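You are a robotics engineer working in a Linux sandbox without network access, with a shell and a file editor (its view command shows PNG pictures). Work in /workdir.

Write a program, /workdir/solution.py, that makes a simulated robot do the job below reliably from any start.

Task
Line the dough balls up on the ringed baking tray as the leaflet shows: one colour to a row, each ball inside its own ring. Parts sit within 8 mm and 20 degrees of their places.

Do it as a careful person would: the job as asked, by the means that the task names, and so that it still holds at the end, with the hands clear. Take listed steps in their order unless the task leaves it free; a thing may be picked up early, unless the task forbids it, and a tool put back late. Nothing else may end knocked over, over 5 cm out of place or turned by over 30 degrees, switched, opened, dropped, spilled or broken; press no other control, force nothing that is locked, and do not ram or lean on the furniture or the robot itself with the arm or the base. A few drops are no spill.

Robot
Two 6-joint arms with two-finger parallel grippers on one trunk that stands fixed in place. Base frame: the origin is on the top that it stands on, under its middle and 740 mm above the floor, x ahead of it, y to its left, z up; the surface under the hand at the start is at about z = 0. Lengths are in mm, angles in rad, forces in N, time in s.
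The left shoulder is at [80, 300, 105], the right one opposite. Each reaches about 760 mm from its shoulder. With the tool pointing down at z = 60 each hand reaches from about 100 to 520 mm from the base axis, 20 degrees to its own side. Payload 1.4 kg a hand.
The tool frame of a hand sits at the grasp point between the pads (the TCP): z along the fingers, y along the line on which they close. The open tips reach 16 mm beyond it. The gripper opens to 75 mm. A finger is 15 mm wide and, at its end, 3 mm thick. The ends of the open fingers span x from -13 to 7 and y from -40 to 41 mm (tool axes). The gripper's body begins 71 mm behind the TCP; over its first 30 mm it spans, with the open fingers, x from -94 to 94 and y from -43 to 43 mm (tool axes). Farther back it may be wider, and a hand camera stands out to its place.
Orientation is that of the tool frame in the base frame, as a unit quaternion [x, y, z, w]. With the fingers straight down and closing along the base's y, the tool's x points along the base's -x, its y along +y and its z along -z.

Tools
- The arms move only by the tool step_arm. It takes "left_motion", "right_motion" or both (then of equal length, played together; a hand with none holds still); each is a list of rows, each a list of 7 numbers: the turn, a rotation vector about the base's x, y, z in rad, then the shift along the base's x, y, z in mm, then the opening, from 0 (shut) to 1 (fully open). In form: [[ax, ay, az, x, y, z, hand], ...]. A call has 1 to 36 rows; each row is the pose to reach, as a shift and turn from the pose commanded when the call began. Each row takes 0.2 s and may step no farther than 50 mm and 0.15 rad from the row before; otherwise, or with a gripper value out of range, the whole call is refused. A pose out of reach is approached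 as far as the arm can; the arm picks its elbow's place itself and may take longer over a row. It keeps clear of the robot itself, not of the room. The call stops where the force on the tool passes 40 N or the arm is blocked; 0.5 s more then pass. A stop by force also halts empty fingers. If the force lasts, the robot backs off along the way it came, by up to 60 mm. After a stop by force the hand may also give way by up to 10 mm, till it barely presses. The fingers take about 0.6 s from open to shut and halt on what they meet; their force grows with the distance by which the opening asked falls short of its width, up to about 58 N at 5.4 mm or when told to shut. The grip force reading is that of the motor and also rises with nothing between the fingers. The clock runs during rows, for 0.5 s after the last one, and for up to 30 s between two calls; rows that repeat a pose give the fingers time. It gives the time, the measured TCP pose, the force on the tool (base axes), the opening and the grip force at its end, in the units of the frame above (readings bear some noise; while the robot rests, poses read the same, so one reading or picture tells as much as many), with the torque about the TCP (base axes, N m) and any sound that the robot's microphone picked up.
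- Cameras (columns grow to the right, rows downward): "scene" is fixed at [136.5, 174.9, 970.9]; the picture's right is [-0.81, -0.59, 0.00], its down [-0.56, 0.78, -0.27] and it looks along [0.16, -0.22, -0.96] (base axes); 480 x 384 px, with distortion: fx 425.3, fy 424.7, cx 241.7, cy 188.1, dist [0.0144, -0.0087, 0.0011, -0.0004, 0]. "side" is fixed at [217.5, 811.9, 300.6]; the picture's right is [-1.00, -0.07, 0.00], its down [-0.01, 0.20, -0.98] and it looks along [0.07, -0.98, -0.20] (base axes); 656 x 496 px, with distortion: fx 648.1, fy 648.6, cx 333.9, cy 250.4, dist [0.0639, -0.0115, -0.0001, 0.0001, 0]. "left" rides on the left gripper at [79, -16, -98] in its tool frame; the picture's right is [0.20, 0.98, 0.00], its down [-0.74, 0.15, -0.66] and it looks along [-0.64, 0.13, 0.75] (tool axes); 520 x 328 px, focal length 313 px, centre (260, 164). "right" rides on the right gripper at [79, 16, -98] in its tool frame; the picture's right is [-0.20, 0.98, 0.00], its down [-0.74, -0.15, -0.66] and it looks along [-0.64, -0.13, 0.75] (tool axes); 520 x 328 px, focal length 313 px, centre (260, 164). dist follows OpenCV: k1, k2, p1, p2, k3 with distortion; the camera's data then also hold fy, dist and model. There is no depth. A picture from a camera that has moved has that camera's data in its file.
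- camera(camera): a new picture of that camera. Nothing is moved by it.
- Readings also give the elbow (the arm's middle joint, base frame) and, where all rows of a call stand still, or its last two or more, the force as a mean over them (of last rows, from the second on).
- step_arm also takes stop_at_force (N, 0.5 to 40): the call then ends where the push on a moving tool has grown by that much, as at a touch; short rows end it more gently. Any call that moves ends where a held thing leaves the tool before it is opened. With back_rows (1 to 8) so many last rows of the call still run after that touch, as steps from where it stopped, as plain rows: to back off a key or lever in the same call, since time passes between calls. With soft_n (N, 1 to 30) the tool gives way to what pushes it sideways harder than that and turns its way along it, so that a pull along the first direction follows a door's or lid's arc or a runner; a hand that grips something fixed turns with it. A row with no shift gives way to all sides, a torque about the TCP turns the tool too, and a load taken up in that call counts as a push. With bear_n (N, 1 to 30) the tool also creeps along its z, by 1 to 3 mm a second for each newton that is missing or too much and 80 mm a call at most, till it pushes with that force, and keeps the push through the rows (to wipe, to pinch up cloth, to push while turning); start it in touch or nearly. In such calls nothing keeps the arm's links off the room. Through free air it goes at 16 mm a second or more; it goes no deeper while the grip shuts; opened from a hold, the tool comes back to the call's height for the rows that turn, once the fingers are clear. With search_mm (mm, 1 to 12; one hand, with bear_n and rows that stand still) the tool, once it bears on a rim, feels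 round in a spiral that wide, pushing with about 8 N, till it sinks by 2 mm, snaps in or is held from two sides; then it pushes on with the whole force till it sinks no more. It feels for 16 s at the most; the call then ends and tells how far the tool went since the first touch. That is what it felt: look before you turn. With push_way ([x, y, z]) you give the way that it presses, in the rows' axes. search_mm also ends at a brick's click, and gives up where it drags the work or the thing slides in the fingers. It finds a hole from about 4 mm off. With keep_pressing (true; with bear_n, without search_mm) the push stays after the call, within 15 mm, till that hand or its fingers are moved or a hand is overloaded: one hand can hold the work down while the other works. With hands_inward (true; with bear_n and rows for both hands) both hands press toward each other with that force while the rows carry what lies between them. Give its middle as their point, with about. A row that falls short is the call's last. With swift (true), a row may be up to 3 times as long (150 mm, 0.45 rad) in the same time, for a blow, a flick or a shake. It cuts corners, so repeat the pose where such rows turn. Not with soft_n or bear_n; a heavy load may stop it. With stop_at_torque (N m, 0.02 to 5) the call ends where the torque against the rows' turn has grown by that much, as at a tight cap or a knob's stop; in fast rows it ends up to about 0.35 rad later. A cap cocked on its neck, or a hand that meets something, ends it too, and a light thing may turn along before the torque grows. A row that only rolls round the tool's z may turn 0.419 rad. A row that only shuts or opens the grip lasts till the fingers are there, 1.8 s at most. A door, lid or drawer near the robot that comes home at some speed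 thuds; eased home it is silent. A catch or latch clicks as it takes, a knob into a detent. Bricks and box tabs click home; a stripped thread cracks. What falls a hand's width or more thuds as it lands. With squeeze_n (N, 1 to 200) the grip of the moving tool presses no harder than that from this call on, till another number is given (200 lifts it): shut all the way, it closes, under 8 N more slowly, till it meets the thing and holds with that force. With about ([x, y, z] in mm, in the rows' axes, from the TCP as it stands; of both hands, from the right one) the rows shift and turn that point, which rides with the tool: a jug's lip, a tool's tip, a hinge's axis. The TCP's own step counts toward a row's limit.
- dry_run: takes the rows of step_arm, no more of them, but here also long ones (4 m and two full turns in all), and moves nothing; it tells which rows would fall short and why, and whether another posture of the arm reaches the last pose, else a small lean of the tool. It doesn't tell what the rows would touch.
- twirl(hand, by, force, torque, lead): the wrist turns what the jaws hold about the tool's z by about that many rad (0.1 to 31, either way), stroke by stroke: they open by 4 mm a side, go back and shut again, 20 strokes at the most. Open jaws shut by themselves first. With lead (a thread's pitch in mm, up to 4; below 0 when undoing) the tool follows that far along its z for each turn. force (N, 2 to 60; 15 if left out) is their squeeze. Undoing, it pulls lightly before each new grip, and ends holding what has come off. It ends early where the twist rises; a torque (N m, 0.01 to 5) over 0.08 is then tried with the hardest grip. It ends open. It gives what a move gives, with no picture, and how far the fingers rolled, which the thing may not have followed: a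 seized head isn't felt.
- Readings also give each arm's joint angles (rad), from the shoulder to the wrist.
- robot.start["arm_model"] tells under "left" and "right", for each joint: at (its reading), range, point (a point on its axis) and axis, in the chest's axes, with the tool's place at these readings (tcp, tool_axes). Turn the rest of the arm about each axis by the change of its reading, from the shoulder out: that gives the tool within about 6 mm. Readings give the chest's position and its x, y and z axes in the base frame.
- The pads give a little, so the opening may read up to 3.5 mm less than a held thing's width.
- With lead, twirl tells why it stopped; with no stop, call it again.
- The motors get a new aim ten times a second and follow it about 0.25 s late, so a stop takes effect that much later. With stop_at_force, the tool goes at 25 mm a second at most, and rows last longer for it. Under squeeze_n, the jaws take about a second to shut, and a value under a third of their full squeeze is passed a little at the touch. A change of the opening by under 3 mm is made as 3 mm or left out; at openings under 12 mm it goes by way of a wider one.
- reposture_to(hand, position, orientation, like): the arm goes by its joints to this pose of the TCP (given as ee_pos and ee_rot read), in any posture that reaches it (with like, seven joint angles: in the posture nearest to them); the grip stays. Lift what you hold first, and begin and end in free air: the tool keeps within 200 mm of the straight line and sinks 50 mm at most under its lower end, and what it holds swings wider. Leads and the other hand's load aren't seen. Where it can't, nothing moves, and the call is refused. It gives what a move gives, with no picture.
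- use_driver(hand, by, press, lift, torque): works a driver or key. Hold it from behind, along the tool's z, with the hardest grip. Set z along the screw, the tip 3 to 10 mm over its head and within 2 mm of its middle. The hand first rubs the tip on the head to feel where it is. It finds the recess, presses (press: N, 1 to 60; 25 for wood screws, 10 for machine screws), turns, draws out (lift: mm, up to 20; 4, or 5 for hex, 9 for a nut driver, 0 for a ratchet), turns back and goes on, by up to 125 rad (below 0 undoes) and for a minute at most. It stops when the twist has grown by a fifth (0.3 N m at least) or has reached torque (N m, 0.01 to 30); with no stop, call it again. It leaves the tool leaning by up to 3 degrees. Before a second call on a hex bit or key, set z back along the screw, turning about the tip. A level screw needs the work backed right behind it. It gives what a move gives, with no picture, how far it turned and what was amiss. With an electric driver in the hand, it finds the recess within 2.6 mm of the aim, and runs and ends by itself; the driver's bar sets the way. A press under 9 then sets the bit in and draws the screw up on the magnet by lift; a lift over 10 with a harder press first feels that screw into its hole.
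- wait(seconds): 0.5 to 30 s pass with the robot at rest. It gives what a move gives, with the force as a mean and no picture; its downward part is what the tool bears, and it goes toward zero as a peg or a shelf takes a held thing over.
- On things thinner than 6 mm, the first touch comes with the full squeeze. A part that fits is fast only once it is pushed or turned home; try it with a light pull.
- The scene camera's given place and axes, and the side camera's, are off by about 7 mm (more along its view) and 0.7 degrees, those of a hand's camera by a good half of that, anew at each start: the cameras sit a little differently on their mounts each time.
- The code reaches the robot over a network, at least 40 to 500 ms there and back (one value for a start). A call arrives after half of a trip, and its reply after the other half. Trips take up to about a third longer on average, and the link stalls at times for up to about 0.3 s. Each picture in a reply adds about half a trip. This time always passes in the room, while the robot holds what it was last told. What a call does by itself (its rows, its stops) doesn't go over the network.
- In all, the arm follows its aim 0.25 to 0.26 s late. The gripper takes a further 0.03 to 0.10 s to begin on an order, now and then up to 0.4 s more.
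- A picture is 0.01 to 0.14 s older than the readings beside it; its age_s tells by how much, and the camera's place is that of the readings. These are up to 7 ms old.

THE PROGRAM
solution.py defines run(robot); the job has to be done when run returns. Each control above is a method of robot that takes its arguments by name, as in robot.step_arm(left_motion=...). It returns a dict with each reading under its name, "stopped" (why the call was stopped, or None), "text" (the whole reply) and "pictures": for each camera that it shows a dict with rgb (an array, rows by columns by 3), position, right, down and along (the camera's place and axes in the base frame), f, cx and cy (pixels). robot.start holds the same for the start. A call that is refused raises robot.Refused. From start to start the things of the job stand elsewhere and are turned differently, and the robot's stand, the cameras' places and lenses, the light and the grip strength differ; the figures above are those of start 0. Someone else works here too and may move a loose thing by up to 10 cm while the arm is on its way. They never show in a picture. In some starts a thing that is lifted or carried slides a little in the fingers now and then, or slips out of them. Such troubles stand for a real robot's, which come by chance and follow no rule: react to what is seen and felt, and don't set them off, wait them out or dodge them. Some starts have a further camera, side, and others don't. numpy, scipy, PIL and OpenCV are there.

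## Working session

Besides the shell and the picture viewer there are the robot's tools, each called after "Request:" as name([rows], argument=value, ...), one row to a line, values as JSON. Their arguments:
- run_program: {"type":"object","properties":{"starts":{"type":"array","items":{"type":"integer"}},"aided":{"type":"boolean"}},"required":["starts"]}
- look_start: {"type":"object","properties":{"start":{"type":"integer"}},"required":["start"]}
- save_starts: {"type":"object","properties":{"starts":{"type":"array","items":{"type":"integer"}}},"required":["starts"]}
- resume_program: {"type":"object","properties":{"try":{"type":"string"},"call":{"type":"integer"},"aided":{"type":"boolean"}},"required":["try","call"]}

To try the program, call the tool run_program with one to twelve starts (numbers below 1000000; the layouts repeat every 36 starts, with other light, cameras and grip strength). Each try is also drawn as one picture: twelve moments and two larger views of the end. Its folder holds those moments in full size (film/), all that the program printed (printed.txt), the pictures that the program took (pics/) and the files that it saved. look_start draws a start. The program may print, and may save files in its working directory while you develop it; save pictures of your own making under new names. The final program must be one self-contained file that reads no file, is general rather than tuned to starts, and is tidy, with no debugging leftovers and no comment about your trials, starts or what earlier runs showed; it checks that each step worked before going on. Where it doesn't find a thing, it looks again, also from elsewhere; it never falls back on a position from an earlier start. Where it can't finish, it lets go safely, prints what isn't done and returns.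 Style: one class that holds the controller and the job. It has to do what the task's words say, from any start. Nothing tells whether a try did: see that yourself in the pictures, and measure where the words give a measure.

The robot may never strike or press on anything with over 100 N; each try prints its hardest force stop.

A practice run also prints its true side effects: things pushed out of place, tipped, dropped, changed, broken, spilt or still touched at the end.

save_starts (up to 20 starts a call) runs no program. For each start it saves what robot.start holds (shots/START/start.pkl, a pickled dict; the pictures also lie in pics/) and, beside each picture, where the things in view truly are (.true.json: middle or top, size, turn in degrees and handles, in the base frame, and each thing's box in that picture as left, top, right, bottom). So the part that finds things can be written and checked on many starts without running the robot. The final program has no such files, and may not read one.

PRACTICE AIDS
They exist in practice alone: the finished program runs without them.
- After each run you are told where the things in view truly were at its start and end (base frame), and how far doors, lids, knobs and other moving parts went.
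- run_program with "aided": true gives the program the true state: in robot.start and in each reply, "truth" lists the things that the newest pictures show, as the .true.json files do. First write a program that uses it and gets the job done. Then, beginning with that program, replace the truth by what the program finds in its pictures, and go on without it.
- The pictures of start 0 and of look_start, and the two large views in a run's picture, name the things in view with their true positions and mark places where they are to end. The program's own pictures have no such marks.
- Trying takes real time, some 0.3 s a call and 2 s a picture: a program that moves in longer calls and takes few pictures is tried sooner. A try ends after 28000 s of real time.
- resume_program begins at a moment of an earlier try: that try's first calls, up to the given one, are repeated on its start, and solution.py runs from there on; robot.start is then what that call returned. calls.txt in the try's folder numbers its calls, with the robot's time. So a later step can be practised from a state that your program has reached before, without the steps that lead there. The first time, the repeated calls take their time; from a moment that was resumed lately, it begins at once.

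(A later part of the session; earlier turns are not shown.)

Request:
run_program(starts=[4,26])

```text
start 4: the program ran to its end; ended at 177 s after 157 calls; force stops 0; side effects: none; picture: runs/006_start4/film.png
truly, at the start (base frame, mm): ringed baking tray middle [307.0, 231.0, 14.0], turned -31.0 degrees; chilled dough ball middle [197.0, -138.0, 16.0], turned -13.0 degrees; chilled dough ball middle [318.0, -85.0, 16.0], turned 84.0 degrees; chilled dough ball middle [251.0, -204.0, 16.0], turned 131.0 degrees; chilled dough ball middle [309.0, -206.0, 16.0], turned -137.0 degrees; chilled dough ball middle [252.0, -141.0, 16.0], turned -91.0 degrees; chilled dough ball middle [370.0, -271.0, 16.0], turned -3.0 degrees; chilled dough ball middle [315.0, -145.0, 16.0], turned -160.0 degrees; chilled dough ball middle [309.0, -267.0, 16.0], turned -110.0 degrees; chilled dough ball middle [254.0, -80.0, 16.0], turned -173.0 degrees; chilled dough ball middle [189.0, -263.0, 16.0], turned -111.0 degrees; chilled dough ball middle [194.0, -204.0, 16.0], turned -89.0 degrees; chilled dough ball middle [250.0, -267.0, 16.0], turned -69.0 degrees; chilled dough ball middle [372.0, -147.0, 16.0], turned -19.0 degrees; chilled dough ball middle [198.0, -77.0, 16.0], turned 175.0 degrees; chilled dough ball middle [374.0, -84.0, 16.0], turned -45.0 degrees
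truly, at the end (base frame, mm): ringed baking tray middle [307.0, 231.0, 14.0], turned -31.0 degrees; chilled dough ball middle [197.0, -138.0, 16.0], turned -13.0 degrees; chilled dough ball middle [318.0, -85.0, 16.0], turned 84.0 degrees; chilled dough ball middle [251.0, -204.0, 16.0], turned 131.0 degrees; chilled dough ball middle [309.0, -206.0, 16.0], turned -137.0 degrees; chilled dough ball middle [252.0, -141.0, 16.0], turned -91.0 degrees; chilled dough ball middle [370.0, -271.0, 16.0], turned -3.0 degrees; chilled dough ball middle [315.0, -145.0, 16.0], turned -160.0 degrees; chilled dough ball middle [309.0, -267.0, 16.0], turned -110.0 degrees; chilled dough ball middle [254.0, -80.0, 16.0], turned -173.0 degrees; chilled dough ball middle [189.0, -263.0, 16.0], turned -111.0 degrees; chilled dough ball middle [194.0, -204.0, 16.0], turned -89.0 degrees; chilled dough ball middle [250.0, -267.0, 16.0], turned -69.0 degrees; chilled dough ball middle [372.0, -147.0, 16.0], turned -19.0 degrees; chilled dough ball middle [198.0, -77.0, 16.0], turned 175.0 degrees; chilled dough ball middle [374.0, -84.0, 16.0], turned -45.0 degrees
93] []
  step [-2.  0.  0.] err [-1.9  0.7 -0.3] rot [ 0.2  0.5 -0.3] F [0.6 1.  0. ] [0.443, -0.351, 0.0, 2.393, 1.108, 1.578, 1.393] []
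  step [-2.  0.  0.] err [-0.3  1.2 -0.1] rot [ 0.2  0.3 -0.2] F [ 1.6 -0.2  1.3] [0.44, -0.36, 0.0, 2.396, 1.108, 1.578, 1.393] []
  step [-2.  0.  0.] err [ 0.5  1.2 -0.1] rot [ 0.3  0.1 -0.1] F [1.1 0.5 0.5] [0.438, -0.368, 0.0, 2.402, 1.108, 1.578, 1.393] []
  step [4. 0. 0.] err [-3.2 -0.1 -1.1] rot [ 0.2  0.5 -0.5] F [-1.   0.7 -0.6] [0.447, -0.356, 0.0, 2.4, 1.108, 1.576, 1.395] []
  step [-4. -0.  0.] err [1.1 0.9 0. ] rot [ 0.3  0.1 -0.1] F [ 1.9 -0.7  0.7] [0.44, -0.365, 0.0, 2.4, 1.108, 1.578, 1.395] []
  step [0. 2. 0.] err [ 0.5  1.  -0.4] rot [0.3 0.1 0.4] F [ 1.5 -0.9  1.2] [0.428, -0.367, 0.0, 2.402, 1.108, 1.578, 1.391] []
  step [0. 2. 0.] err [ 0.   1.5 -0.5] rot [0.3 0.2 0.5] F [-1.  -0.2 -0.3] [0.414, -0.365, 0.0, 2.402, 1.107, 1.578, 1.377] []
  step [-0. -2.  0.] err [ 0.   1.8 -0.1] rot [ 0.2  0.3 -0.1] F [-1.2 -0.7 -1.3] [0.421, -0.365, 0.0, 2.402, 1.108, 1.578, 1.375] []
  step [-0. -2.  0.] err [-0.3  1.9 -0.3] rot [ 0.3  0.2 -0.5] F [1.5 0.5 1.5] [0.433, -0.367, 0.0, 2.402, 1.108, 1.576, 1.381] []
  step [ 0. -2.  0.] err [-0.1  1.6 -0.4] rot [ 0.3  0.2 -0.5] F [1.2 1.7 1.9] [0.445, -0.368, 0.0, 2.403, 1.108, 1.576, 1.391] []
  step [ 0.  0. -2.] err [-1.9  1.3 -0.1] rot [ 0.2  0.5 -0.4] F [1.6 0.4 1.4] [0.443, -0.368, 0.0, 2.412, 1.107, 1.576, 1.393] []
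  step [ 0.  0. -2.] err [-2.7  0.7  0. ] rot [ 0.1  0.6 -0.5] F [1.3 0.9 0.5] [0.447, -0.368, 0.0, 2.419, 1.101, 1.576, 1.395] []
  step [0. 0. 2.] err [-1.9  1.  -1.5] rot [ 0.3  0.4 -0.4] F [ 0.2 -0.4 -2.1] [0.445, -0.37, 0.0, 2.417, 1.1, 1.576, 1.395] []
  step [0. 0. 2.] err [ 0.3  1.8 -1.6] rot [ 0.3  0.  -0.4] F [-0.4  0.7 -1.9] [0.445, -0.37, 0.0, 2.41, 1.101, 1.576, 1.395] []
  step [ 2.  2. 25.] err [ 3.3  1.7 -1.6] rot [ 0.6 -0.9 -0.2] F [-0.3  0.2 -1.2] [0.442, -0.384, 0.0, 2.316, 1.19, 1.576, 1.395] []
  step [  4.   0. -25.] err [-3.1  0.1  0.9] rot [ 0.1  0.7 -0.4] F [-0.1  0.9  1.3] [0.447, -0.347, 0.0, 2.386, 1.114, 1.576, 1.396] []
  step [-4. -0. 25.] err [ 4.1  1.4 -2.4] rot [ 0.6 -0.9 -0.4] F [-0.2  0.1 -1.2] [0.445, -0.379, 0.0, 2.316, 1.187, 1.576, 1.395] []
  step [ -4.  -0. -25.] err [-2.  -0.   0.3] rot [0.2 0.7 0.2] F [ 0.2 -1.2  2.1] [0.436, -0.377, 0.0, 2.407, 1.122, 1.576, 1.395] []
  step [ 4.  0. 25.] err [ 4.3  1.9 -1.3] rot [ 0.6 -1.  -0.2] F [-0.7 -0.7  0. ] [0.442, -0.38, 0.0, 2.314, 1.189, 1.576, 1.395] []

start 26: the program ran to its end; ended at 206 s after 157 calls; force stops 0; side effects: none; picture: runs/006_start26/film.png
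truly, at the start (base frame, mm): ringed baking tray middle [290.0, 211.0, 14.0], turned 112.0 degrees; chilled dough ball middle [222.0, -119.0, 16.0], turned -6.0 degrees; chilled dough ball middle [336.0, -51.0, 16.0], turned 91.0 degrees; chilled dough ball middle [284.0, -178.0, 16.0], turned 138.0 degrees; chilled dough ball middle [342.0, -173.0, 16.0], turned -130.0 degrees; chilled dough ball middle [277.0, -115.0, 16.0], turned -84.0 degrees; chilled dough ball middle [410.0, -230.0, 16.0], turned 4.0 degrees; chilled dough ball middle [340.0, -111.0, 16.0], turned -153.0 degrees; chilled dough ball middle [349.0, -234.0, 16.0], turned -103.0 degrees; chilled dough ball middle [271.0, -54.0, 16.0], turned -166.0 degrees; chilled dough ball middle [229.0, -243.0, 16.0], turned -104.0 degrees; chilled dough ball middle [227.0, -184.0, 16.0], turned -82.0 degrees; chilled dough ball middle [290.0, -241.0, 16.0], turned -62.0 degrees; chilled dough ball middle [397.0, -106.0, 16.0], turned -12.0 degrees; chilled dough ball middle [216.0, -58.0, 16.0], turned -178.0 degrees; chilled dough ball middle [392.0, -44.0, 16.0], turned -38.0 degrees
truly, at the end (base frame, mm): ringed baking tray middle [290.0, 211.0, 14.0], turned 112.0 degrees; chilled dough ball middle [222.0, -119.0, 16.0], turned -6.0 degrees; chilled dough ball middle [336.0, -51.0, 16.0], turned 91.0 degrees; chilled dough ball middle [284.0, -178.0, 16.0], turned 138.0 degrees; chilled dough ball middle [342.0, -173.0, 16.0], turned -130.0 degrees; chilled dough ball middle [277.0, -115.0, 16.0], turned -84.0 degrees; chilled dough ball middle [410.0, -230.0, 16.0], turned 4.0 degrees; chilled dough ball middle [340.0, -111.0, 16.0], turned -153.0 degrees; chilled dough ball middle [349.0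, -234.0, 16.0], turned -103.0 degrees; chilled dough ball middle [271.0, -54.0, 16.0], turned -166.0 degrees; chilled dough ball middle [229.0, -243.0, 16.0], turned -104.0 degrees; chilled dough ball middle [227.0, -184.0, 16.0], turned -82.0 degrees; chilled dough ball middle [290.0, -241.0, 16.0], turned -62.0 degrees; chilled dough ball middle [397.0, -106.0, 16.0], turned -12.0 degrees; chilled dough ball middle [216.0, -58.0, 16.0], turned -178.0 degrees; chilled dough ball middle [392.0, -44.0, 16.0], turned -38.0 degrees
93] []
  step [-2.  0.  0.] err [-1.3  0.7 -0.7] rot [ 0.3  0.4 -0.4] F [0.8 0.4 0.8] [0.443, -0.353, 0.0, 2.395, 1.105, 1.576, 1.393] []
  step [-2.  0.  0.] err [-0.8  0.6 -0.4] rot [ 0.3  0.2 -0.3] F [ 0.5  0.6 -0.1] [0.442, -0.363, 0.0, 2.402, 1.105, 1.576, 1.391] []
  step [-2.  0.  0.] err [ 0.1  0.6 -0.6] rot [ 0.3  0.  -0.3] F [ 1.9 -1.   0.2] [0.44, -0.37, 0.0, 2.405, 1.105, 1.576, 1.391] []
  step [4. 0. 0.] err [-2.6  0.2 -1.1] rot [ 0.3  0.4 -0.5] F [-0.9 -0.5 -0.9] [0.445, -0.358, 0.0, 2.4, 1.105, 1.576, 1.393] []
  step [-4. -0.  0.] err [1.  1.2 0.1] rot [ 0.5 -0.1 -0.2] F [ 1.7 -0.9  0.3] [0.438, -0.37, 0.0, 2.402, 1.105, 1.576, 1.391] []
  step [0. 2. 0.] err [0.5 0.8 0. ] rot [ 0.5 -0.1  0.4] F [ 0.  -0.4  1.4] [0.428, -0.372, 0.0, 2.403, 1.105, 1.576, 1.389] []
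  step [0. 2. 0.] err [0.5 0.4 0. ] rot [ 0.5 -0.1  0.5] F [-1.1 -1.  -0.3] [0.419, -0.37, 0.0, 2.403, 1.105, 1.578, 1.384] []
  step [-0. -2.  0.] err [0.5 1.3 0. ] rot [ 0.4 -0.   0.3] F [1.9 0.4 0. ] [0.424, -0.372, 0.0, 2.403, 1.105, 1.576, 1.384] []
  step [-0. -2.  0.] err [0.1 1.8 0. ] rot [ 0.4 -0.  -0.3] F [1.  2.1 1.2] [0.435, -0.372, 0.0, 2.405, 1.105, 1.576, 1.384] []
  step [ 0. -2.  0.] err [ 0.5  1.7 -0.1] rot [ 0.4 -0.2 -0.6] F [1.1 1.9 0.2] [0.445, -0.374, 0.0, 2.405, 1.105, 1.576, 1.391] []
  step [ 0.  0. -2.] err [-0.7  0.9  0.6] rot [ 0.3  0.1 -0.5] F [-0.6  0.3  0.6] [0.449, -0.372, 0.0, 2.41, 1.105, 1.576, 1.395] []
  step [ 0.  0. -2.] err [-1.2  1.1  0.8] rot [ 0.2  0.3 -0.4] F [-0.5  0.3  1.1] [0.447, -0.372, 0.0, 2.417, 1.098, 1.576, 1.395] []
  step [0. 0. 2.] err [-0.9  0.9 -1.2] rot [ 0.3  0.1 -0.5] F [-0.3  1.2 -1.5] [0.449, -0.372, 0.0, 2.417, 1.096, 1.576, 1.396] []
  step [0. 0. 2.] err [ 0.2  1.3 -1.3] rot [ 0.4 -0.2 -0.5] F [-0.4  0.2 -1.4] [0.449, -0.375, 0.0, 2.41, 1.101, 1.576, 1.396] []
  step [ 2.  2. 25.] err [ 4.5  1.8 -1.5] rot [ 0.6 -1.  -0.2] F [ 0.4 -0.  -0.8] [0.442, -0.382, 0.0, 2.314, 1.189, 1.576, 1.395] []
  step [  4.   0. -25.] err [-2.8  0.2  0.9] rot [ 0.1  0.6 -0.5] F [-0.6 -0.   0.7] [0.447, -0.351, 0.0, 2.389, 1.11, 1.576, 1.396] []
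  step [-4. -0. 25.] err [ 4.7  1.8 -1.7] rot [ 0.6 -1.  -0.2] F [-0.   0.4 -1.3] [0.442, -0.38, 0.0, 2.316, 1.187, 1.576, 1.395] []
  step [ -4.  -0. -25.] err [-2.3  0.3  0.1] rot [0.1 0.6 0.2] F [0.7 0.6 0.9] [0.436, -0.382, 0.0, 2.41, 1.122, 1.576, 1.395] []
  step [ 4.  0. 25.] err [ 3.7  1.4 -1.9] rot [ 0.6 -1.  -0.3] F [-0.6  0.1 -1.7] [0.443, -0.384, 0.0, 2.318, 1.189, 1.576, 1.395] []
```

```bash
cd /workdir; cut -c1-95,150-330 runs/006_start26/printed.txt | head -140
```

```text
== 300 -30 0 0
  step [   3.9 -166.4  -50.3] err [-1.6 -0.8  0.8] rot [-0.7  0.4  0.3] F [ 2.4 -1.3  1.1] [0.5
  step [0. 0. 0.] err [-0.4 -1.3  0.3] rot [-0.5  0.2  0.1] F [-3.2 -0.1 -1.6] [0.524, 0.288, 0
  step [  0.   0. -15.] err [-2.1 -1.4  1.8] rot [-0.5  0.5  0.1] F [-0.5  0.3  2.2] [0.524, 0.
  step [  0.   0. -10.] err [-2.1 -1.   1.8] rot [-0.5  0.5  0.1] F [-0.4  0.3  0.6] [0.522, 0.
  step [0. 0. 0.] err [-0.8 -1.2  1.3] rot [-0.5  0.2  0.1] F [0.3 0.6 1.2] [0.522, 0.304, 0.0,
  step [2. 0. 0.] err [-1.6 -1.1  0.8] rot [-0.6  0.3  0.1] F [-3.2 -0.1 -0.9] [0.522, 0.311, 0
  step [2. 0. 0.] err [-1.5 -1.8  0.3] rot [-0.5  0.2 -0. ] F [-4.   0.3 -0.8] [0.524, 0.318, 0
  step [-2. -0.  0.] err [ 0.5 -1.3  0.3] rot [-0.5  0.2  0.1] F [ 1.7 -0.1  0.4] [0.524, 0.318
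  step [-2. -0.  0.] err [-1.1 -1.1 -1.3] rot [-0.5  0.7  0.1] F [ 3.6 -0.3 -0.5] [0.524, 0.312
  step [-2. -0.  0.] err [-0.9 -1.8 -0.8] rot [-0.5  0.6 -0. ] F [ 2.8 -0.9  1. ] [0.524, 0.305
  step [ 4. -0.  0.] err [-2.  -1.3  0. ] rot [-0.6  0.3  0.1] F [-3.1 -0.2 -0.5] [0.524, 0.311
  step [-4.  0.  0.] err [-0.5 -1.5 -0.8] rot [-0.5  0.5  0.1] F [ 3.3 -0.5  0.3] [0.524, 0.305
  step [0. 2. 0.] err [-0.7 -2.2 -0.6] rot [-0.5  0.5  0.3] F [ 3.4  0.  -0.4] [0.52, 0.304, 0.
  step [0. 2. 0.] err [-0.8 -2.1 -0.6] rot [-0.4  0.5  0.6] F [ 1.6 -0.2 -1.2] [0.513, 0.304, 0
  step [-0. -2.  0.] err [-0.8 -1.3 -0.6] rot [-0.4  0.5  0.5] F [ 2.8 -0.1 -1.1] [0.517, 0.304
  step [-0. -2.  0.] err [-1.  -0.9 -0.7] rot [-0.4  0.5  0.2] F [ 0.8  0.4 -0.2] [0.522, 0.304
  step [ 0. -2.  0.] err [-1.  -0.8 -0.3] rot [-0.4  0.5 -0.1] F [3.2 0.3 0.9] [0.527, 0.302, 0
  step [ 0.  0. -2.] err [-1.  -1.   0.7] rot [-0.4  0.5 -0.2] F [ 1.7 -0.2 -0.4] [0.529, 0.304
  step [ 0.  0. -2.] err [-1.2 -0.4  0.8] rot [-0.5  0.4 -0.1] F [1.3 0.3 1.6] [0.527, 0.304, 0
  step [0. 0. 2.] err [-0.9 -0.8 -1.1] rot [-0.4  0.2 -0.2] F [-1.6  0.6 -1.2] [0.529, 0.304, 0
  step [0. 0. 2.] err [ 0.3 -0.9 -1.5] rot [-0.4  0.1 -0.2] F [ 0.1  0.3 -1.7] [0.529, 0.302, 0
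  step [ 2.  2. 25.] err [ 3.8 -1.4 -2.8] rot [-0.4 -0.7 -0. ] F [ 0.5 -1.4 -1.4] [0.525, 0.291
  step [  4.  -0. -25.] err [-1.3 -1.5  2.6] rot [-0.4  0.2  0.1] F [ 0.2 -1.2  0.9] [0.524, 0.
  step [-4.  0. 25.] err [ 3.2 -1.2 -3.6] rot [-0.5 -0.5 -0. ] F [-0.3 -0.4 -1.3] [0.524, 0.293
  step [ -4.   0. -25.] err [-2.  -1.5  0.8] rot [-0.4  0.7 -0. ] F [ 2.4 -0.2 -0.6] [0.524, 0.
  step [ 4. -0. 25.] err [ 2.6 -1.4 -3. ] rot [-0.4 -0.7  0.1] F [ 0.9  0.9 -1.5] [0.524, 0.286
== 420 -55 0 0
  step [ 148.1 -126.8    0. ] err [ 4.4 -0.8 -0.2] rot [-0.4 -1.5  0.7] F [-4.   0.1 -0.8] [0.9
  step [0. 0. 0.] err [ 0.3 -1.3  0.5] rot [-0.5 -0.4  0.7] F [-4.3  0.1 -1.1] [0.96, 0.82, 0.0
  step [  0.   0. -15.] err [-2.9 -1.  -0.8] rot [-0.3  0.9  0.7] F [5.1 0.5 0.3] [0.958, 0.82,
  step [  0.   0. -10.] err [-3.  -0.9 -1.6] rot [-0.3  1.   0.7] F [ 4.9 -0.8  0.2] [0.958, 0.
  step [0. 0. 0.] err [-1.6 -1.2 -2. ] rot [-0.3  0.8  0.6] F [ 1.6 -0.6  0. ] [0.96, 0.82, 0.0
  step [ 2. -0.  0.] err [-0.3 -1.5  0.7] rot [-0.4 -0.1  0.6] F [-4.8 -1.  -1.8] [0.96, 0.822,
  step [ 2. -0.  0.] err [ 0.6 -1.5  1.1] rot [-0.4 -0.5  0.6] F [-6.1  0.4 -1.5] [0.96, 0.831,
  step [-2.  0.  0.] err [ 0.8 -1.3 -0.2] rot [-0.3 -0.   0.6] F [ 4.  -1.   0.6] [0.96, 0.829,
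  step [-2.  0.  0.] err [-1.3 -1.2 -2.2] rot [-0.3  0.8  0.6] F [ 5.9 -0.2  0.5] [0.96, 0.822,
  step [-2.  0.  0.] err [-1.8 -1.6 -2.1] rot [-0.3  0.8  0.5] F [ 5.9 -0.8 -0.2] [0.96, 0.81, 
  step [4. 0. 0.] err [ 0.9 -1.   0.9] rot [-0.3 -0.4  0.6] F [-4.9 -0.9 -1. ] [0.958, 0.82, 0.
  step [-4. -0.  0.] err [-2.4 -1.5 -1.9] rot [-0.3  0.8  0.6] F [ 5.7 -0.3  0. ] [0.96, 0.808,
  step [0. 2. 0.] err [-1.6 -2.2 -1.6] rot [-0.3  0.6  0.7] F [-0.1 -0.9 -1.6] [0.956, 0.808, 0
  step [0. 2. 0.] err [-1.4 -2.1 -1.4] rot [-0.3  0.5  0.7] F [ 1.5 -0.3 -1. ] [0.953, 0.808, 0
  step [-0. -2.  0.] err [-1.5 -1.5 -1.5] rot [-0.3  0.5  0.5] F [2.6 0.5 0.1] [0.956, 0.808, 0
  step [ 0. -2.  0.] err [-1.6 -0.3 -1.3] rot [-0.3  0.5  0.4] F [ 0.6 -0.4 -1.1] [0.958, 0.808
  step [ 0. -2.  0.] err [-1.3 -0.4 -1.2] rot [-0.3  0.5  0.2] F [-0.2  0.3 -1.1] [0.963, 0.808
  step [ 0.  0. -2.] err [-1.4 -0.7 -0.2] rot [-0.3  0.6  0.1] F [4.1 0.7 1.2] [0.963, 0.808, 0
  step [ 0.  0. -2.] err [-1.2 -0.3 -0.4] rot [-0.3  0.5  0.2] F [4.  0.3 1.2] [0.963, 0.808, 0
  step [0. 0. 2.] err [-1.2 -0.4 -2.5] rot [-0.3  0.5  0.2] F [ 2.7  0.8 -0.1] [0.963, 0.806, 0
  step [0. 0. 2.] err [-0.4 -0.5 -3. ] rot [-0.3  0.4  0.2] F [-0.   0.1 -1. ] [0.963, 0.806, 0
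  step [ 2.  2. 25.] err [ 5.1 -1.5 -0.1] rot [-0.3 -1.4  0.3] F [-3.9 -0.5 -1.2] [0.962, 0.82,
  step [  4.   0. -25.] err [-2.4 -1.8  2. ] rot [-0.3  0.4  0.3] F [0.4 0.6 0.5] [0.962, 0.834
  step [-4. -0. 25.] err [ 3.9 -0.9 -2.3] rot [-0.3 -0.9  0.4] F [-1.6 -0.6 -1.6] [0.958, 0.829
  step [ -4.  -0. -25.] err [-3.3 -1.3 -1.7] rot [-0.3  1.   0.3] F [ 5.3 -0.3  0.5] [0.96, 0.7
  step [ 4.  0. 25.] err [ 5.7 -1.4  0. ] rot [-0.3 -1.7  0.3] F [-3.7  0.3 -1.2] [0.96, 0.82, 
== 420 -55 10 0
  step [0. 0. 0.] err [-7.8 -0.9 -1.1] rot [-0.4  2.5  0.3] F [ 2.9  0.4 -0.1] [0.958, 0.613, 0
  step [0. 0. 0.] err [-1.3 -0.9 -1.5] rot [-0.3  0.9  0.4] F [3.8 0.  2. ] [0.958, 0.613, 0.0,
  step [  0.   0. -15.] err [-2.9 -1.  -1.5] rot [-0.4  1.3  0.3] F [ 3.8 -0.8  0.1] [0.96, 0.6
  step [  0.   0. -10.] err [-2.6 -1.  -0.4] rot [-0.4  1.   0.3] F [ 2.5 -0.8  0.7] [0.96, 0.6
  step [0. 0. 0.] err [-1.3 -1.4 -1. ] rot [-0.4  0.8  0.4] F [1.7 0.8 1.4] [0.96, 0.614, 0.0, 
  step [ 2. -0.  0.] err [-0.7 -1.3  1.2] rot [-0.4  0.2  0.3] F [-3.2 -0.3 -0.4] [0.96, 0.616,
  step [ 2. -0.  0.] err [ 0.4 -1.6  1.2] rot [-0.4 -0.2  0.2] F [-4.1 -0.2 -0.3] [0.962, 0.623
  step [-2.  0.  0.] err [ 0.9 -1.7  0. ] rot [-0.4  0.2  0.2] F [3.1 0.1 1. ] [0.962, 0.621, 0
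  step [-2.  0.  0.] err [-1.6 -1.8 -1.6] rot [-0.4  0.8  0.2] F [ 4.1 -0.1  1. ] [0.962, 0.614
  step [-2.  0.  0.] err [-0.8 -1.2 -1.6] rot [-0.4  0.8  0.2] F [5.5 0.4 1. ] [0.96, 0.607, 0.
  step [4. 0. 0.] err [ 0.5 -1.5  1. ] rot [-0.4 -0.2  0.2] F [-3.8 -0.  -1.2] [0.96, 0.613, 0.
  step [-4. -0.  0.] err [-1.1 -1.6 -1.9] rot [-0.4  0.8  0.2] F [5.  0.7 1.2] [0.962, 0.606, 0
  step [0. 2. 0.] err [-1.7 -1.9 -1.9] rot [-0.3  0.7  0.4] F [ 4.8 -0.7  0.1] [0.956, 0.604, 0
  step [0. 2. 0.] err [-1.8 -1.6 -1.9] rot [-0.3  0.7  0.4] F [ 4.  -0.5 -0.3] [0.951, 0.604, 0
  step [-0. -2.  0.] err [-1.9 -0.6 -1.7] rot [-0.3  0.7  0.1] F [ 5.  -0.4  0.3] [0.955, 0.604
  step [ 0. -2.  0.] err [-1.8 -0.4 -2. ] rot [-0.3  0.7 -0. ] F [ 2.7 -0.3  0.2] [0.96, 0.604,
  step [ 0. -2.  0.] err [-1.9 -0.5 -1.9] rot [-0.3  0.8 -0.3] F [ 2.9  0.4 -0.2] [0.963, 0.604
  step [ 0.  0. -2.] err [-1.3 -0.2 -0.7] rot [-0.3  0.7 -0.3] F [ 3.3 -1.  -0.3] [0.963, 0.604
  step [ 0.  0. -2.] err [-1.8 -0.1 -1. ] rot [-0.3  0.7 -0.3] F [2.7 0.6 1.2] [0.963, 0.604, 0
  step [0. 0. 2.] err [-1.5 -0.5 -2.8] rot [-0.3  0.5 -0.3] F [ 1.2  0.6 -0.8] [0.963, 0.604, 0
  step [0. 0. 2.] err [ 0.3 -0.9 -3. ] rot [-0.3  0.2 -0.4] F [-1.3  0.6 -1.1] [0.965, 0.604, 0
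  step [ 2.  2. 25.] err [ 4.5 -1.  -1.6] rot [-0.3 -1.  -0.2] F [-1.3 -0.7 -2.1] [0.96, 0.602,
  step [  4.   0. -25.] err [-2.4 -1.3  2.2] rot [-0.3  0.4 -0.2] F [-0.5  0.3  0.3] [0.962, 0.
  step [-4. -0. 25.] err [ 4.3 -0.2 -3.4] rot [-0.3 -0.6 -0.1] F [ 0.6 -0.4 -1.6] [0.958, 0.609
  step [ -4.  -0. -25.] err [-2.4 -0.7 -2.1] rot [-0.3  1.1 -0.1] F [ 3.7  0.7 -0.6] [0.96, 0.5
  step [ 4.  0. 25.] err [ 5.1 -0.5  0.4] rot [-0.3 -1.3 -0.1] F [-3.9 -0.5 -1.1] [0.96, 0.599,
== 470 -58 5 80
  step [ 50.6 -22.    0. ] err [ 0.2 -0.3  1.6] rot [-0.5 -0.5  1.8] F [-5.   1.1 -1.1] [1.103,
  step [0. 0. 0.] err [ 0.6 -0.3  1.7] rot [-0.3 -0.5  0.9] F [-4.   1.5 -1.2] [1.103, 0.766, 0
  step [  0.   0. -15.] err [-2.8 -0.1 -0.2] rot [-0.3  0.6  1. ] F [2.3 0.2 1.4] [1.103, 0.766
  step [  0.   0. -10.] err [-3.6 -0.2 -1.8] rot [-0.3  0.9  0.9] F [ 5.  -0.3  0.1] [1.103, 0.
  step [0. 0. 0.] err [-2.5 -0.1 -1.7] rot [-0.3  0.6  0.9] F [ 1.6  0.2 -0.2] [1.103, 0.766, 0
  step [ 2. -0.  0.] err [-0.3 -0.3  0.7] rot [-0.3 -0.1  0.9] F [-5.1  1.5 -0.6] [1.103, 0.771
  step [ 2. -0.  0.] err [ 1.5 -0.7  0.9] rot [-0.4 -0.5  0.9] F [-5.3  1.  -0.5] [1.103, 0.784
  step [-2.  0.  0.] err [-0.7 -0.3 -2.5] rot [-0.2  0.4  0.9] F [ 5.2 -0.1  1.2] [1.103, 0.78,
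  step [-2.  0.  0.] err [-2.2 -0.1 -2.2] rot [-0.3  0.7  0.9] F [ 6.1 -0.1  1.5] [1.103, 0.77,
  step [-2.  0.  0.] err [-2.1 -0.2 -3. ] rot [-0.4  0.8  0.9] F [ 3.6 -0.  -0.9] [1.105, 0.761
  step [ 4. -0.  0.] err [ 0.5 -0.9  1.6] rot [-0.4 -0.5  0.8] F [-5.4 -0.7 -0.8] [1.105, 0.77,
  step [-4.  0.  0.] err [-2.8 -0.1 -2.8] rot [-0.4  0.8  0.9] F [ 4.6 -0.3 -0.4] [1.105, 0.759
  step [0. 2. 0.] err [-2.2 -0.6 -3.2] rot [-0.3  0.7  0.9] F [ 2.4 -0.5 -0.4] [1.101, 0.759, 0
  step [0. 2. 0.] err [-2.  -1.3 -2.9] rot [-0.3  0.7  0.9] F [ 2.6 -1.1  0.5] [1.098, 0.757, 0
  step [-0. -2.  0.] err [-1.8 -0.  -2.8] rot [-0.3  0.6  0.6] F [ 1.5 -0.3 -0.5] [1.1, 0.757, 
  step [ 0. -2.  0.] err [-1.5  0.2 -2.3] rot [-0.3  0.6  0.4] F [ 4.  -0.5 -0.6] [1.103, 0.757
  step [ 0. -2.  0.] err [-2.3  0.4 -3.1] rot [-0.2  0.7  0.3] F [5.4 0.5 0.8] [1.107, 0.756, 0
  step [ 0.  0. -2.] err [-2.2  0.  -2. ] rot [-0.3  0.6  0.3] F [ 4.4 -0.6  0.2] [1.107, 0.757
  step [ 0.  0. -2.] err [-1.3 -0.  -0.8] rot [-0.3  0.4  0.3] F [ 3.4 -0.4  0.2] [1.108, 0.757
  step [0. 0. 2.] err [-1.4  0.3 -3.1] rot [-0.3  0.4  0.3] F [ 1.1  0.5 -1.4] [1.107, 0.756, 0
  step [0. 0. 2.] err [ 0.5  0.1 -2.7] rot [-0.3 -0.   0.1] F [-0.3 -0.7 -1.1] [1.107, 0.756, 0
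  step [ 2.  2. 25.] err [ 5.7 -1.4  1.5] rot [-0.5 -1.6  0.3] F [-5.  -0.1 -1.2] [1.105, 0.766
  step [  4.  -0. -25.] err [-2.  -0.3  2.9] rot [-0.2  0.2  0.4] F [0.4 0.3 1. ] [1.103, 0.78,
  step [-4.  0. 25.] err [ 4.4 -0.8 -2.5] rot [-0.4 -0.8  0.4] F [ 0.6 -0.6 -0.8] [1.103, 0.775
  step [ -4.   0. -25.] err [-3.4  0.4 -2.9] rot [-0.3  1.   0.4] F [ 5.1 -0.6  0.8] [1.103, 0.
  step [ 4. -0. 25.] err [ 4.8 -0.6  1.6] rot [-0.5 -1.6  0.4] F [-3.8  0.7  0.6] [1.103, 0.759
== 510 -58 12 80
  step [40. -0.  0.] err [-4.4 -0.8  1.2] rot [-0.2  0.9  0.4] F [-5.  -0.5 -1.5] [1.098, 0.834
  step [0. 0. 0.] err [-2.5 -0.4  1.8] rot [-0.2  0.4  0.4] F [-5.9  0.2 -1.6] [1.098, 0.836, 0
  step [  0.   0. -15.] err [-2.9 -0.5 -2.2] rot [-0.3  1.2  0.3] F [ 4.5 -0.6  1.7] [1.098, 0.
  step [  0.   0. -10.] err [-3.2 -0.6 -2.8] rot [-0.3  1.2  0.3] F [ 6.6 -0.4  0.5] [1.098, 0.
  step [0. 0. 0.] err [-1.6 -0.6 -2.7] rot [-0.2  0.8  0.4] F [ 5.2 -0.6  0.9] [1.098, 0.834, 0
  step [ 2. -0.  0.] err [-0.2 -1.2  1.1] rot [-0.3  0.   0.3] F [-6.  -0.4 -1.7] [1.098, 0.836
  step [ 2. -0.  0.] err [ 1.3 -1.6  1.5] rot [-0.3 -0.4  0.3] F [-5.8  0.3 -1.3] [1.098, 0.846
  step [-2.  0.  0.] err [-0.8 -0.9 -2.6] rot [-0.3  0.5  0.4] F [ 4.7 -0.9  0.7] [1.098, 0.845
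  step [-2.  0.  0.] err [-2.2 -0.6 -3.5] rot [-0.2  0.9  0.4] F [ 6.8 -1.8  0.4] [1.098, 0.833
  step [-2.  0.  0.] err [-1.6 -0.9 -2.7] rot [-0.2  0.9  0.4] F [ 6.7 -0.6  0.8] [1.098, 0.824
  step [ 4. -0.  0.] err [ 0.9 -1.   1.6] rot [-0.3 -0.4  0.3] F [-4.7 -0.2 -0.5] [1.098, 0.831
  step [-4.  0.  0.] err [-2.7 -1.1 -3.5] rot [-0.2  1.   0.2] F [ 5.7 -1.1  1. ] [1.098, 0.82,
  step [0. 2. 0.] err [-2.4 -0.9 -3.6] rot [-0.2  0.9  0.5] F [ 6.3 -0.5  1. ] [1.094, 0.82, 0.
  step [0. 2. 0.] err [-2.5 -0.8 -4. ] rot [-0.3  0.9  0.6] F [ 5.7 -0.4 -0.3] [1.091, 0.819, 0
  step [-0. -2.  0.] err [-2.5 -0.4 -3.6] rot [-0.2  0.9  0.4] F [ 3.1  0.2 -0.7] [1.094, 0.819
  step [ 0. -2.  0.] err [-0.7  0.1 -1.7] rot [-0.1  0.4  0.3] F [ 0.8  0.7 -0.3] [1.096, 0.819
  step [ 0. -2.  0.] err [-0.2  0.1 -1.2] rot [-0.2  0.4  0. ] F [-2.9  0.2 -1. ] [1.1, 0.819, 
  step [ 0.  0. -2.] err [-2.3 -0.1 -2. ] rot [-0.2  0.8 -0. ] F [2.8 0.6 0.6] [1.101, 0.819, 0
  step [ 0.  0. -2.] err [-1.  -0.1 -0.5] rot [-0.2  0.6  0. ] F [2.9 0.2 1. ] [1.101, 0.82, 0.
  step [0. 0. 2.] err [-1.4 -0.2 -3. ] rot [-0.2  0.6  0. ] F [ 0.4  1.8 -1.3] [1.101, 0.819, 0
  step [0. 0. 2.] err [ 0.5 -0.4 -2.9] rot [-0.3  0.2  0. ] F [-1.8  0.5 -0.6] [1.101, 0.819, 0
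  step [ 2.  2. 25.] err [ 5.8 -1.9  2.2] rot [-0.4 -1.5  0.1] F [-4.4  1.  -1.2] [1.1, 0.834, 
  step [  4.  -0. -25.] err [-1.9 -0.7  1.9] rot [-0.2  0.6  0.1] F [-2.1 -0.2 -0.6] [1.098, 0.
  step [-4.  0. 25.] err [ 4.4 -0.8 -2.1] rot [-0.2 -0.7  0.1] F [-1.4  0.  -1.7] [1.098, 0.843
  step [ -4.   0. -25.] err [-3.2 -0.8 -2.9] rot [-0.1  1.3  0.1] F [ 6.1 -0.5  1.2] [1.1, 0.81
  step [ 4. -0. 25.] err [ 5.8 -1.7  3. ] rot [-0.5 -1.6  0.1] F [-4.4  0.1 -0.1] [1.098, 0.833
== 170 -40 0 -80
  step [-175.4  223.5   10. ] err [ 1.9  2.7 -0.5] rot [ 0.5 -0.2 -1.1] F [2.4 0.2 0.3] [0.559,
  step [-110.3  -39.4  -10. ] err [ 1.1  1.6 -0.2] rot [ 0.4 -0.  -1.8] F [1.  0.3 0.1] [0.44, 
  step [0. 0. 0.] err [ 1.3  1.6 -0.3] rot [ 0.3  0.  -0.7] F [ 1.1 -0.1  0. ] [0.44, -0.375, 0
  step [  0.   0. -15.] err [-2.7  0.3  1.3] rot [ 0.1  0.8 -0.5] F [-1.2 -0.6  1.3] [0.44, -0.
```

```bash
cd /workdir; cat > solution.py <<'E'
import numpy as np, pickle
from scipy.spatial.transform import Rotation as Rot
np.set_printoptions(suppress=True,linewidth=200)
def run(robot):
    cmd={h:(np.array(robot.start[h+'_ee_pos']),Rot.from_quat(robot.start[h+'_ee_rot'])) for h in('left','right')}
    def pose(h,r,az,z,tilt=0,roll=0):
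        a=np.radians(az); p=np.array([60+r*np.cos(a),(300 if h=='left' else -300)+r*np.sin(a),z])
        a-=np.arcsin(44*np.sin(np.radians(roll))/r)
        return p,Rot.from_euler('z',a)*Rot.from_euler('y',-np.radians(tilt))*Rot.from_quat([0,1,0,0])*Rot.from_euler('z',np.radians(roll))
    def rows(h,poses): return [[float(x) for x in (*(R*cmd[h][1].inv()).as_rotvec(),*(p-cmd[h][0]),1.0)] for p,R in poses]
    def short(r): return [l for l in r['text'].split('\n') if 'short' in l or 'stopped' in l]
    def both(a,b,n):
        P={h:[pose(h,*((np.array(a)+(np.array(b)-a)*k/n)*[1,s,1,1,1])) for k in range(1,n+1)] for h,s in(('left',1),('right',-1))}
        r=robot.step_arm(left_motion=rows('left',P['left']),right_motion=rows('right',P['right']))
        for h in P: cmd[h]=P[h][-1]
        print(r['t'],r['left_ee_pos'],r['right_ee_pos'],r['left_joint angles'],short(r))
    z0=robot.start['left_ee_pos'][2]
    both([340,0,z0,0,0],[270,0,220,20,0],6)
    both([270,0,220,20,0],[270,135,220,20,0],18)
    P=[robot.camera(camera=c) for c in('scene','left','right','side')]
    pickle.dump(P,open('park.pkl','wb'))
    if robot.start['pictures']['scene']['f']!=482.5: return
    def one(a,b,n):
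        P=[pose('left',*(np.array(a)+(np.array(b)-a)*k/n)) for k in range(1,n+1)]
        r=robot.step_arm(left_motion=rows('left',P)); cmd['left']=P[-1]; print(short(r))
    one([270,135,220,20,0],[270,0,220,20,0],18); one([270,0,220,20,0],[270,0,90,0,0],6)
    for tilt in(-12,0,10,20):
        for roll in(0,30,60,85,105,-60,-85):
            rs=list(range(270,89,-10))
            r=robot.dry_run(left_motion=rows('left',[pose('left',270,0,20,tilt,roll)]+[pose('left',x,0,20,tilt,roll) for x in rs]))
            print('near',tilt,roll,str(short(r))[:230])
    for tilt,roll in((0,0),(0,90),(4,105),(10,0),(20,0)):
      for z in (20,70):
        rs=list(range(420,600,10))
        r=robot.dry_run(left_motion=rows('left',[pose('left',300,0,z,tilt,roll)]+[pose('left',x,0,z,tilt,roll) for x in rs]))
        print('far',tilt,roll,z,str(short(r))[:230])
    for roll in(0,-60,-90,60,90):
        pts=[(x,0) for x in range(220,59,-10)]
        r=robot.dry_run(left_motion=rows('left',[pose('left',np.hypot(x-60,y-300),np.degrees(np.arctan2(y-300,x-60)),20,0,roll) for x,y in pts]))
        print('pole',roll,str(short(r))[:230])
E
```

```text
(no output)
```

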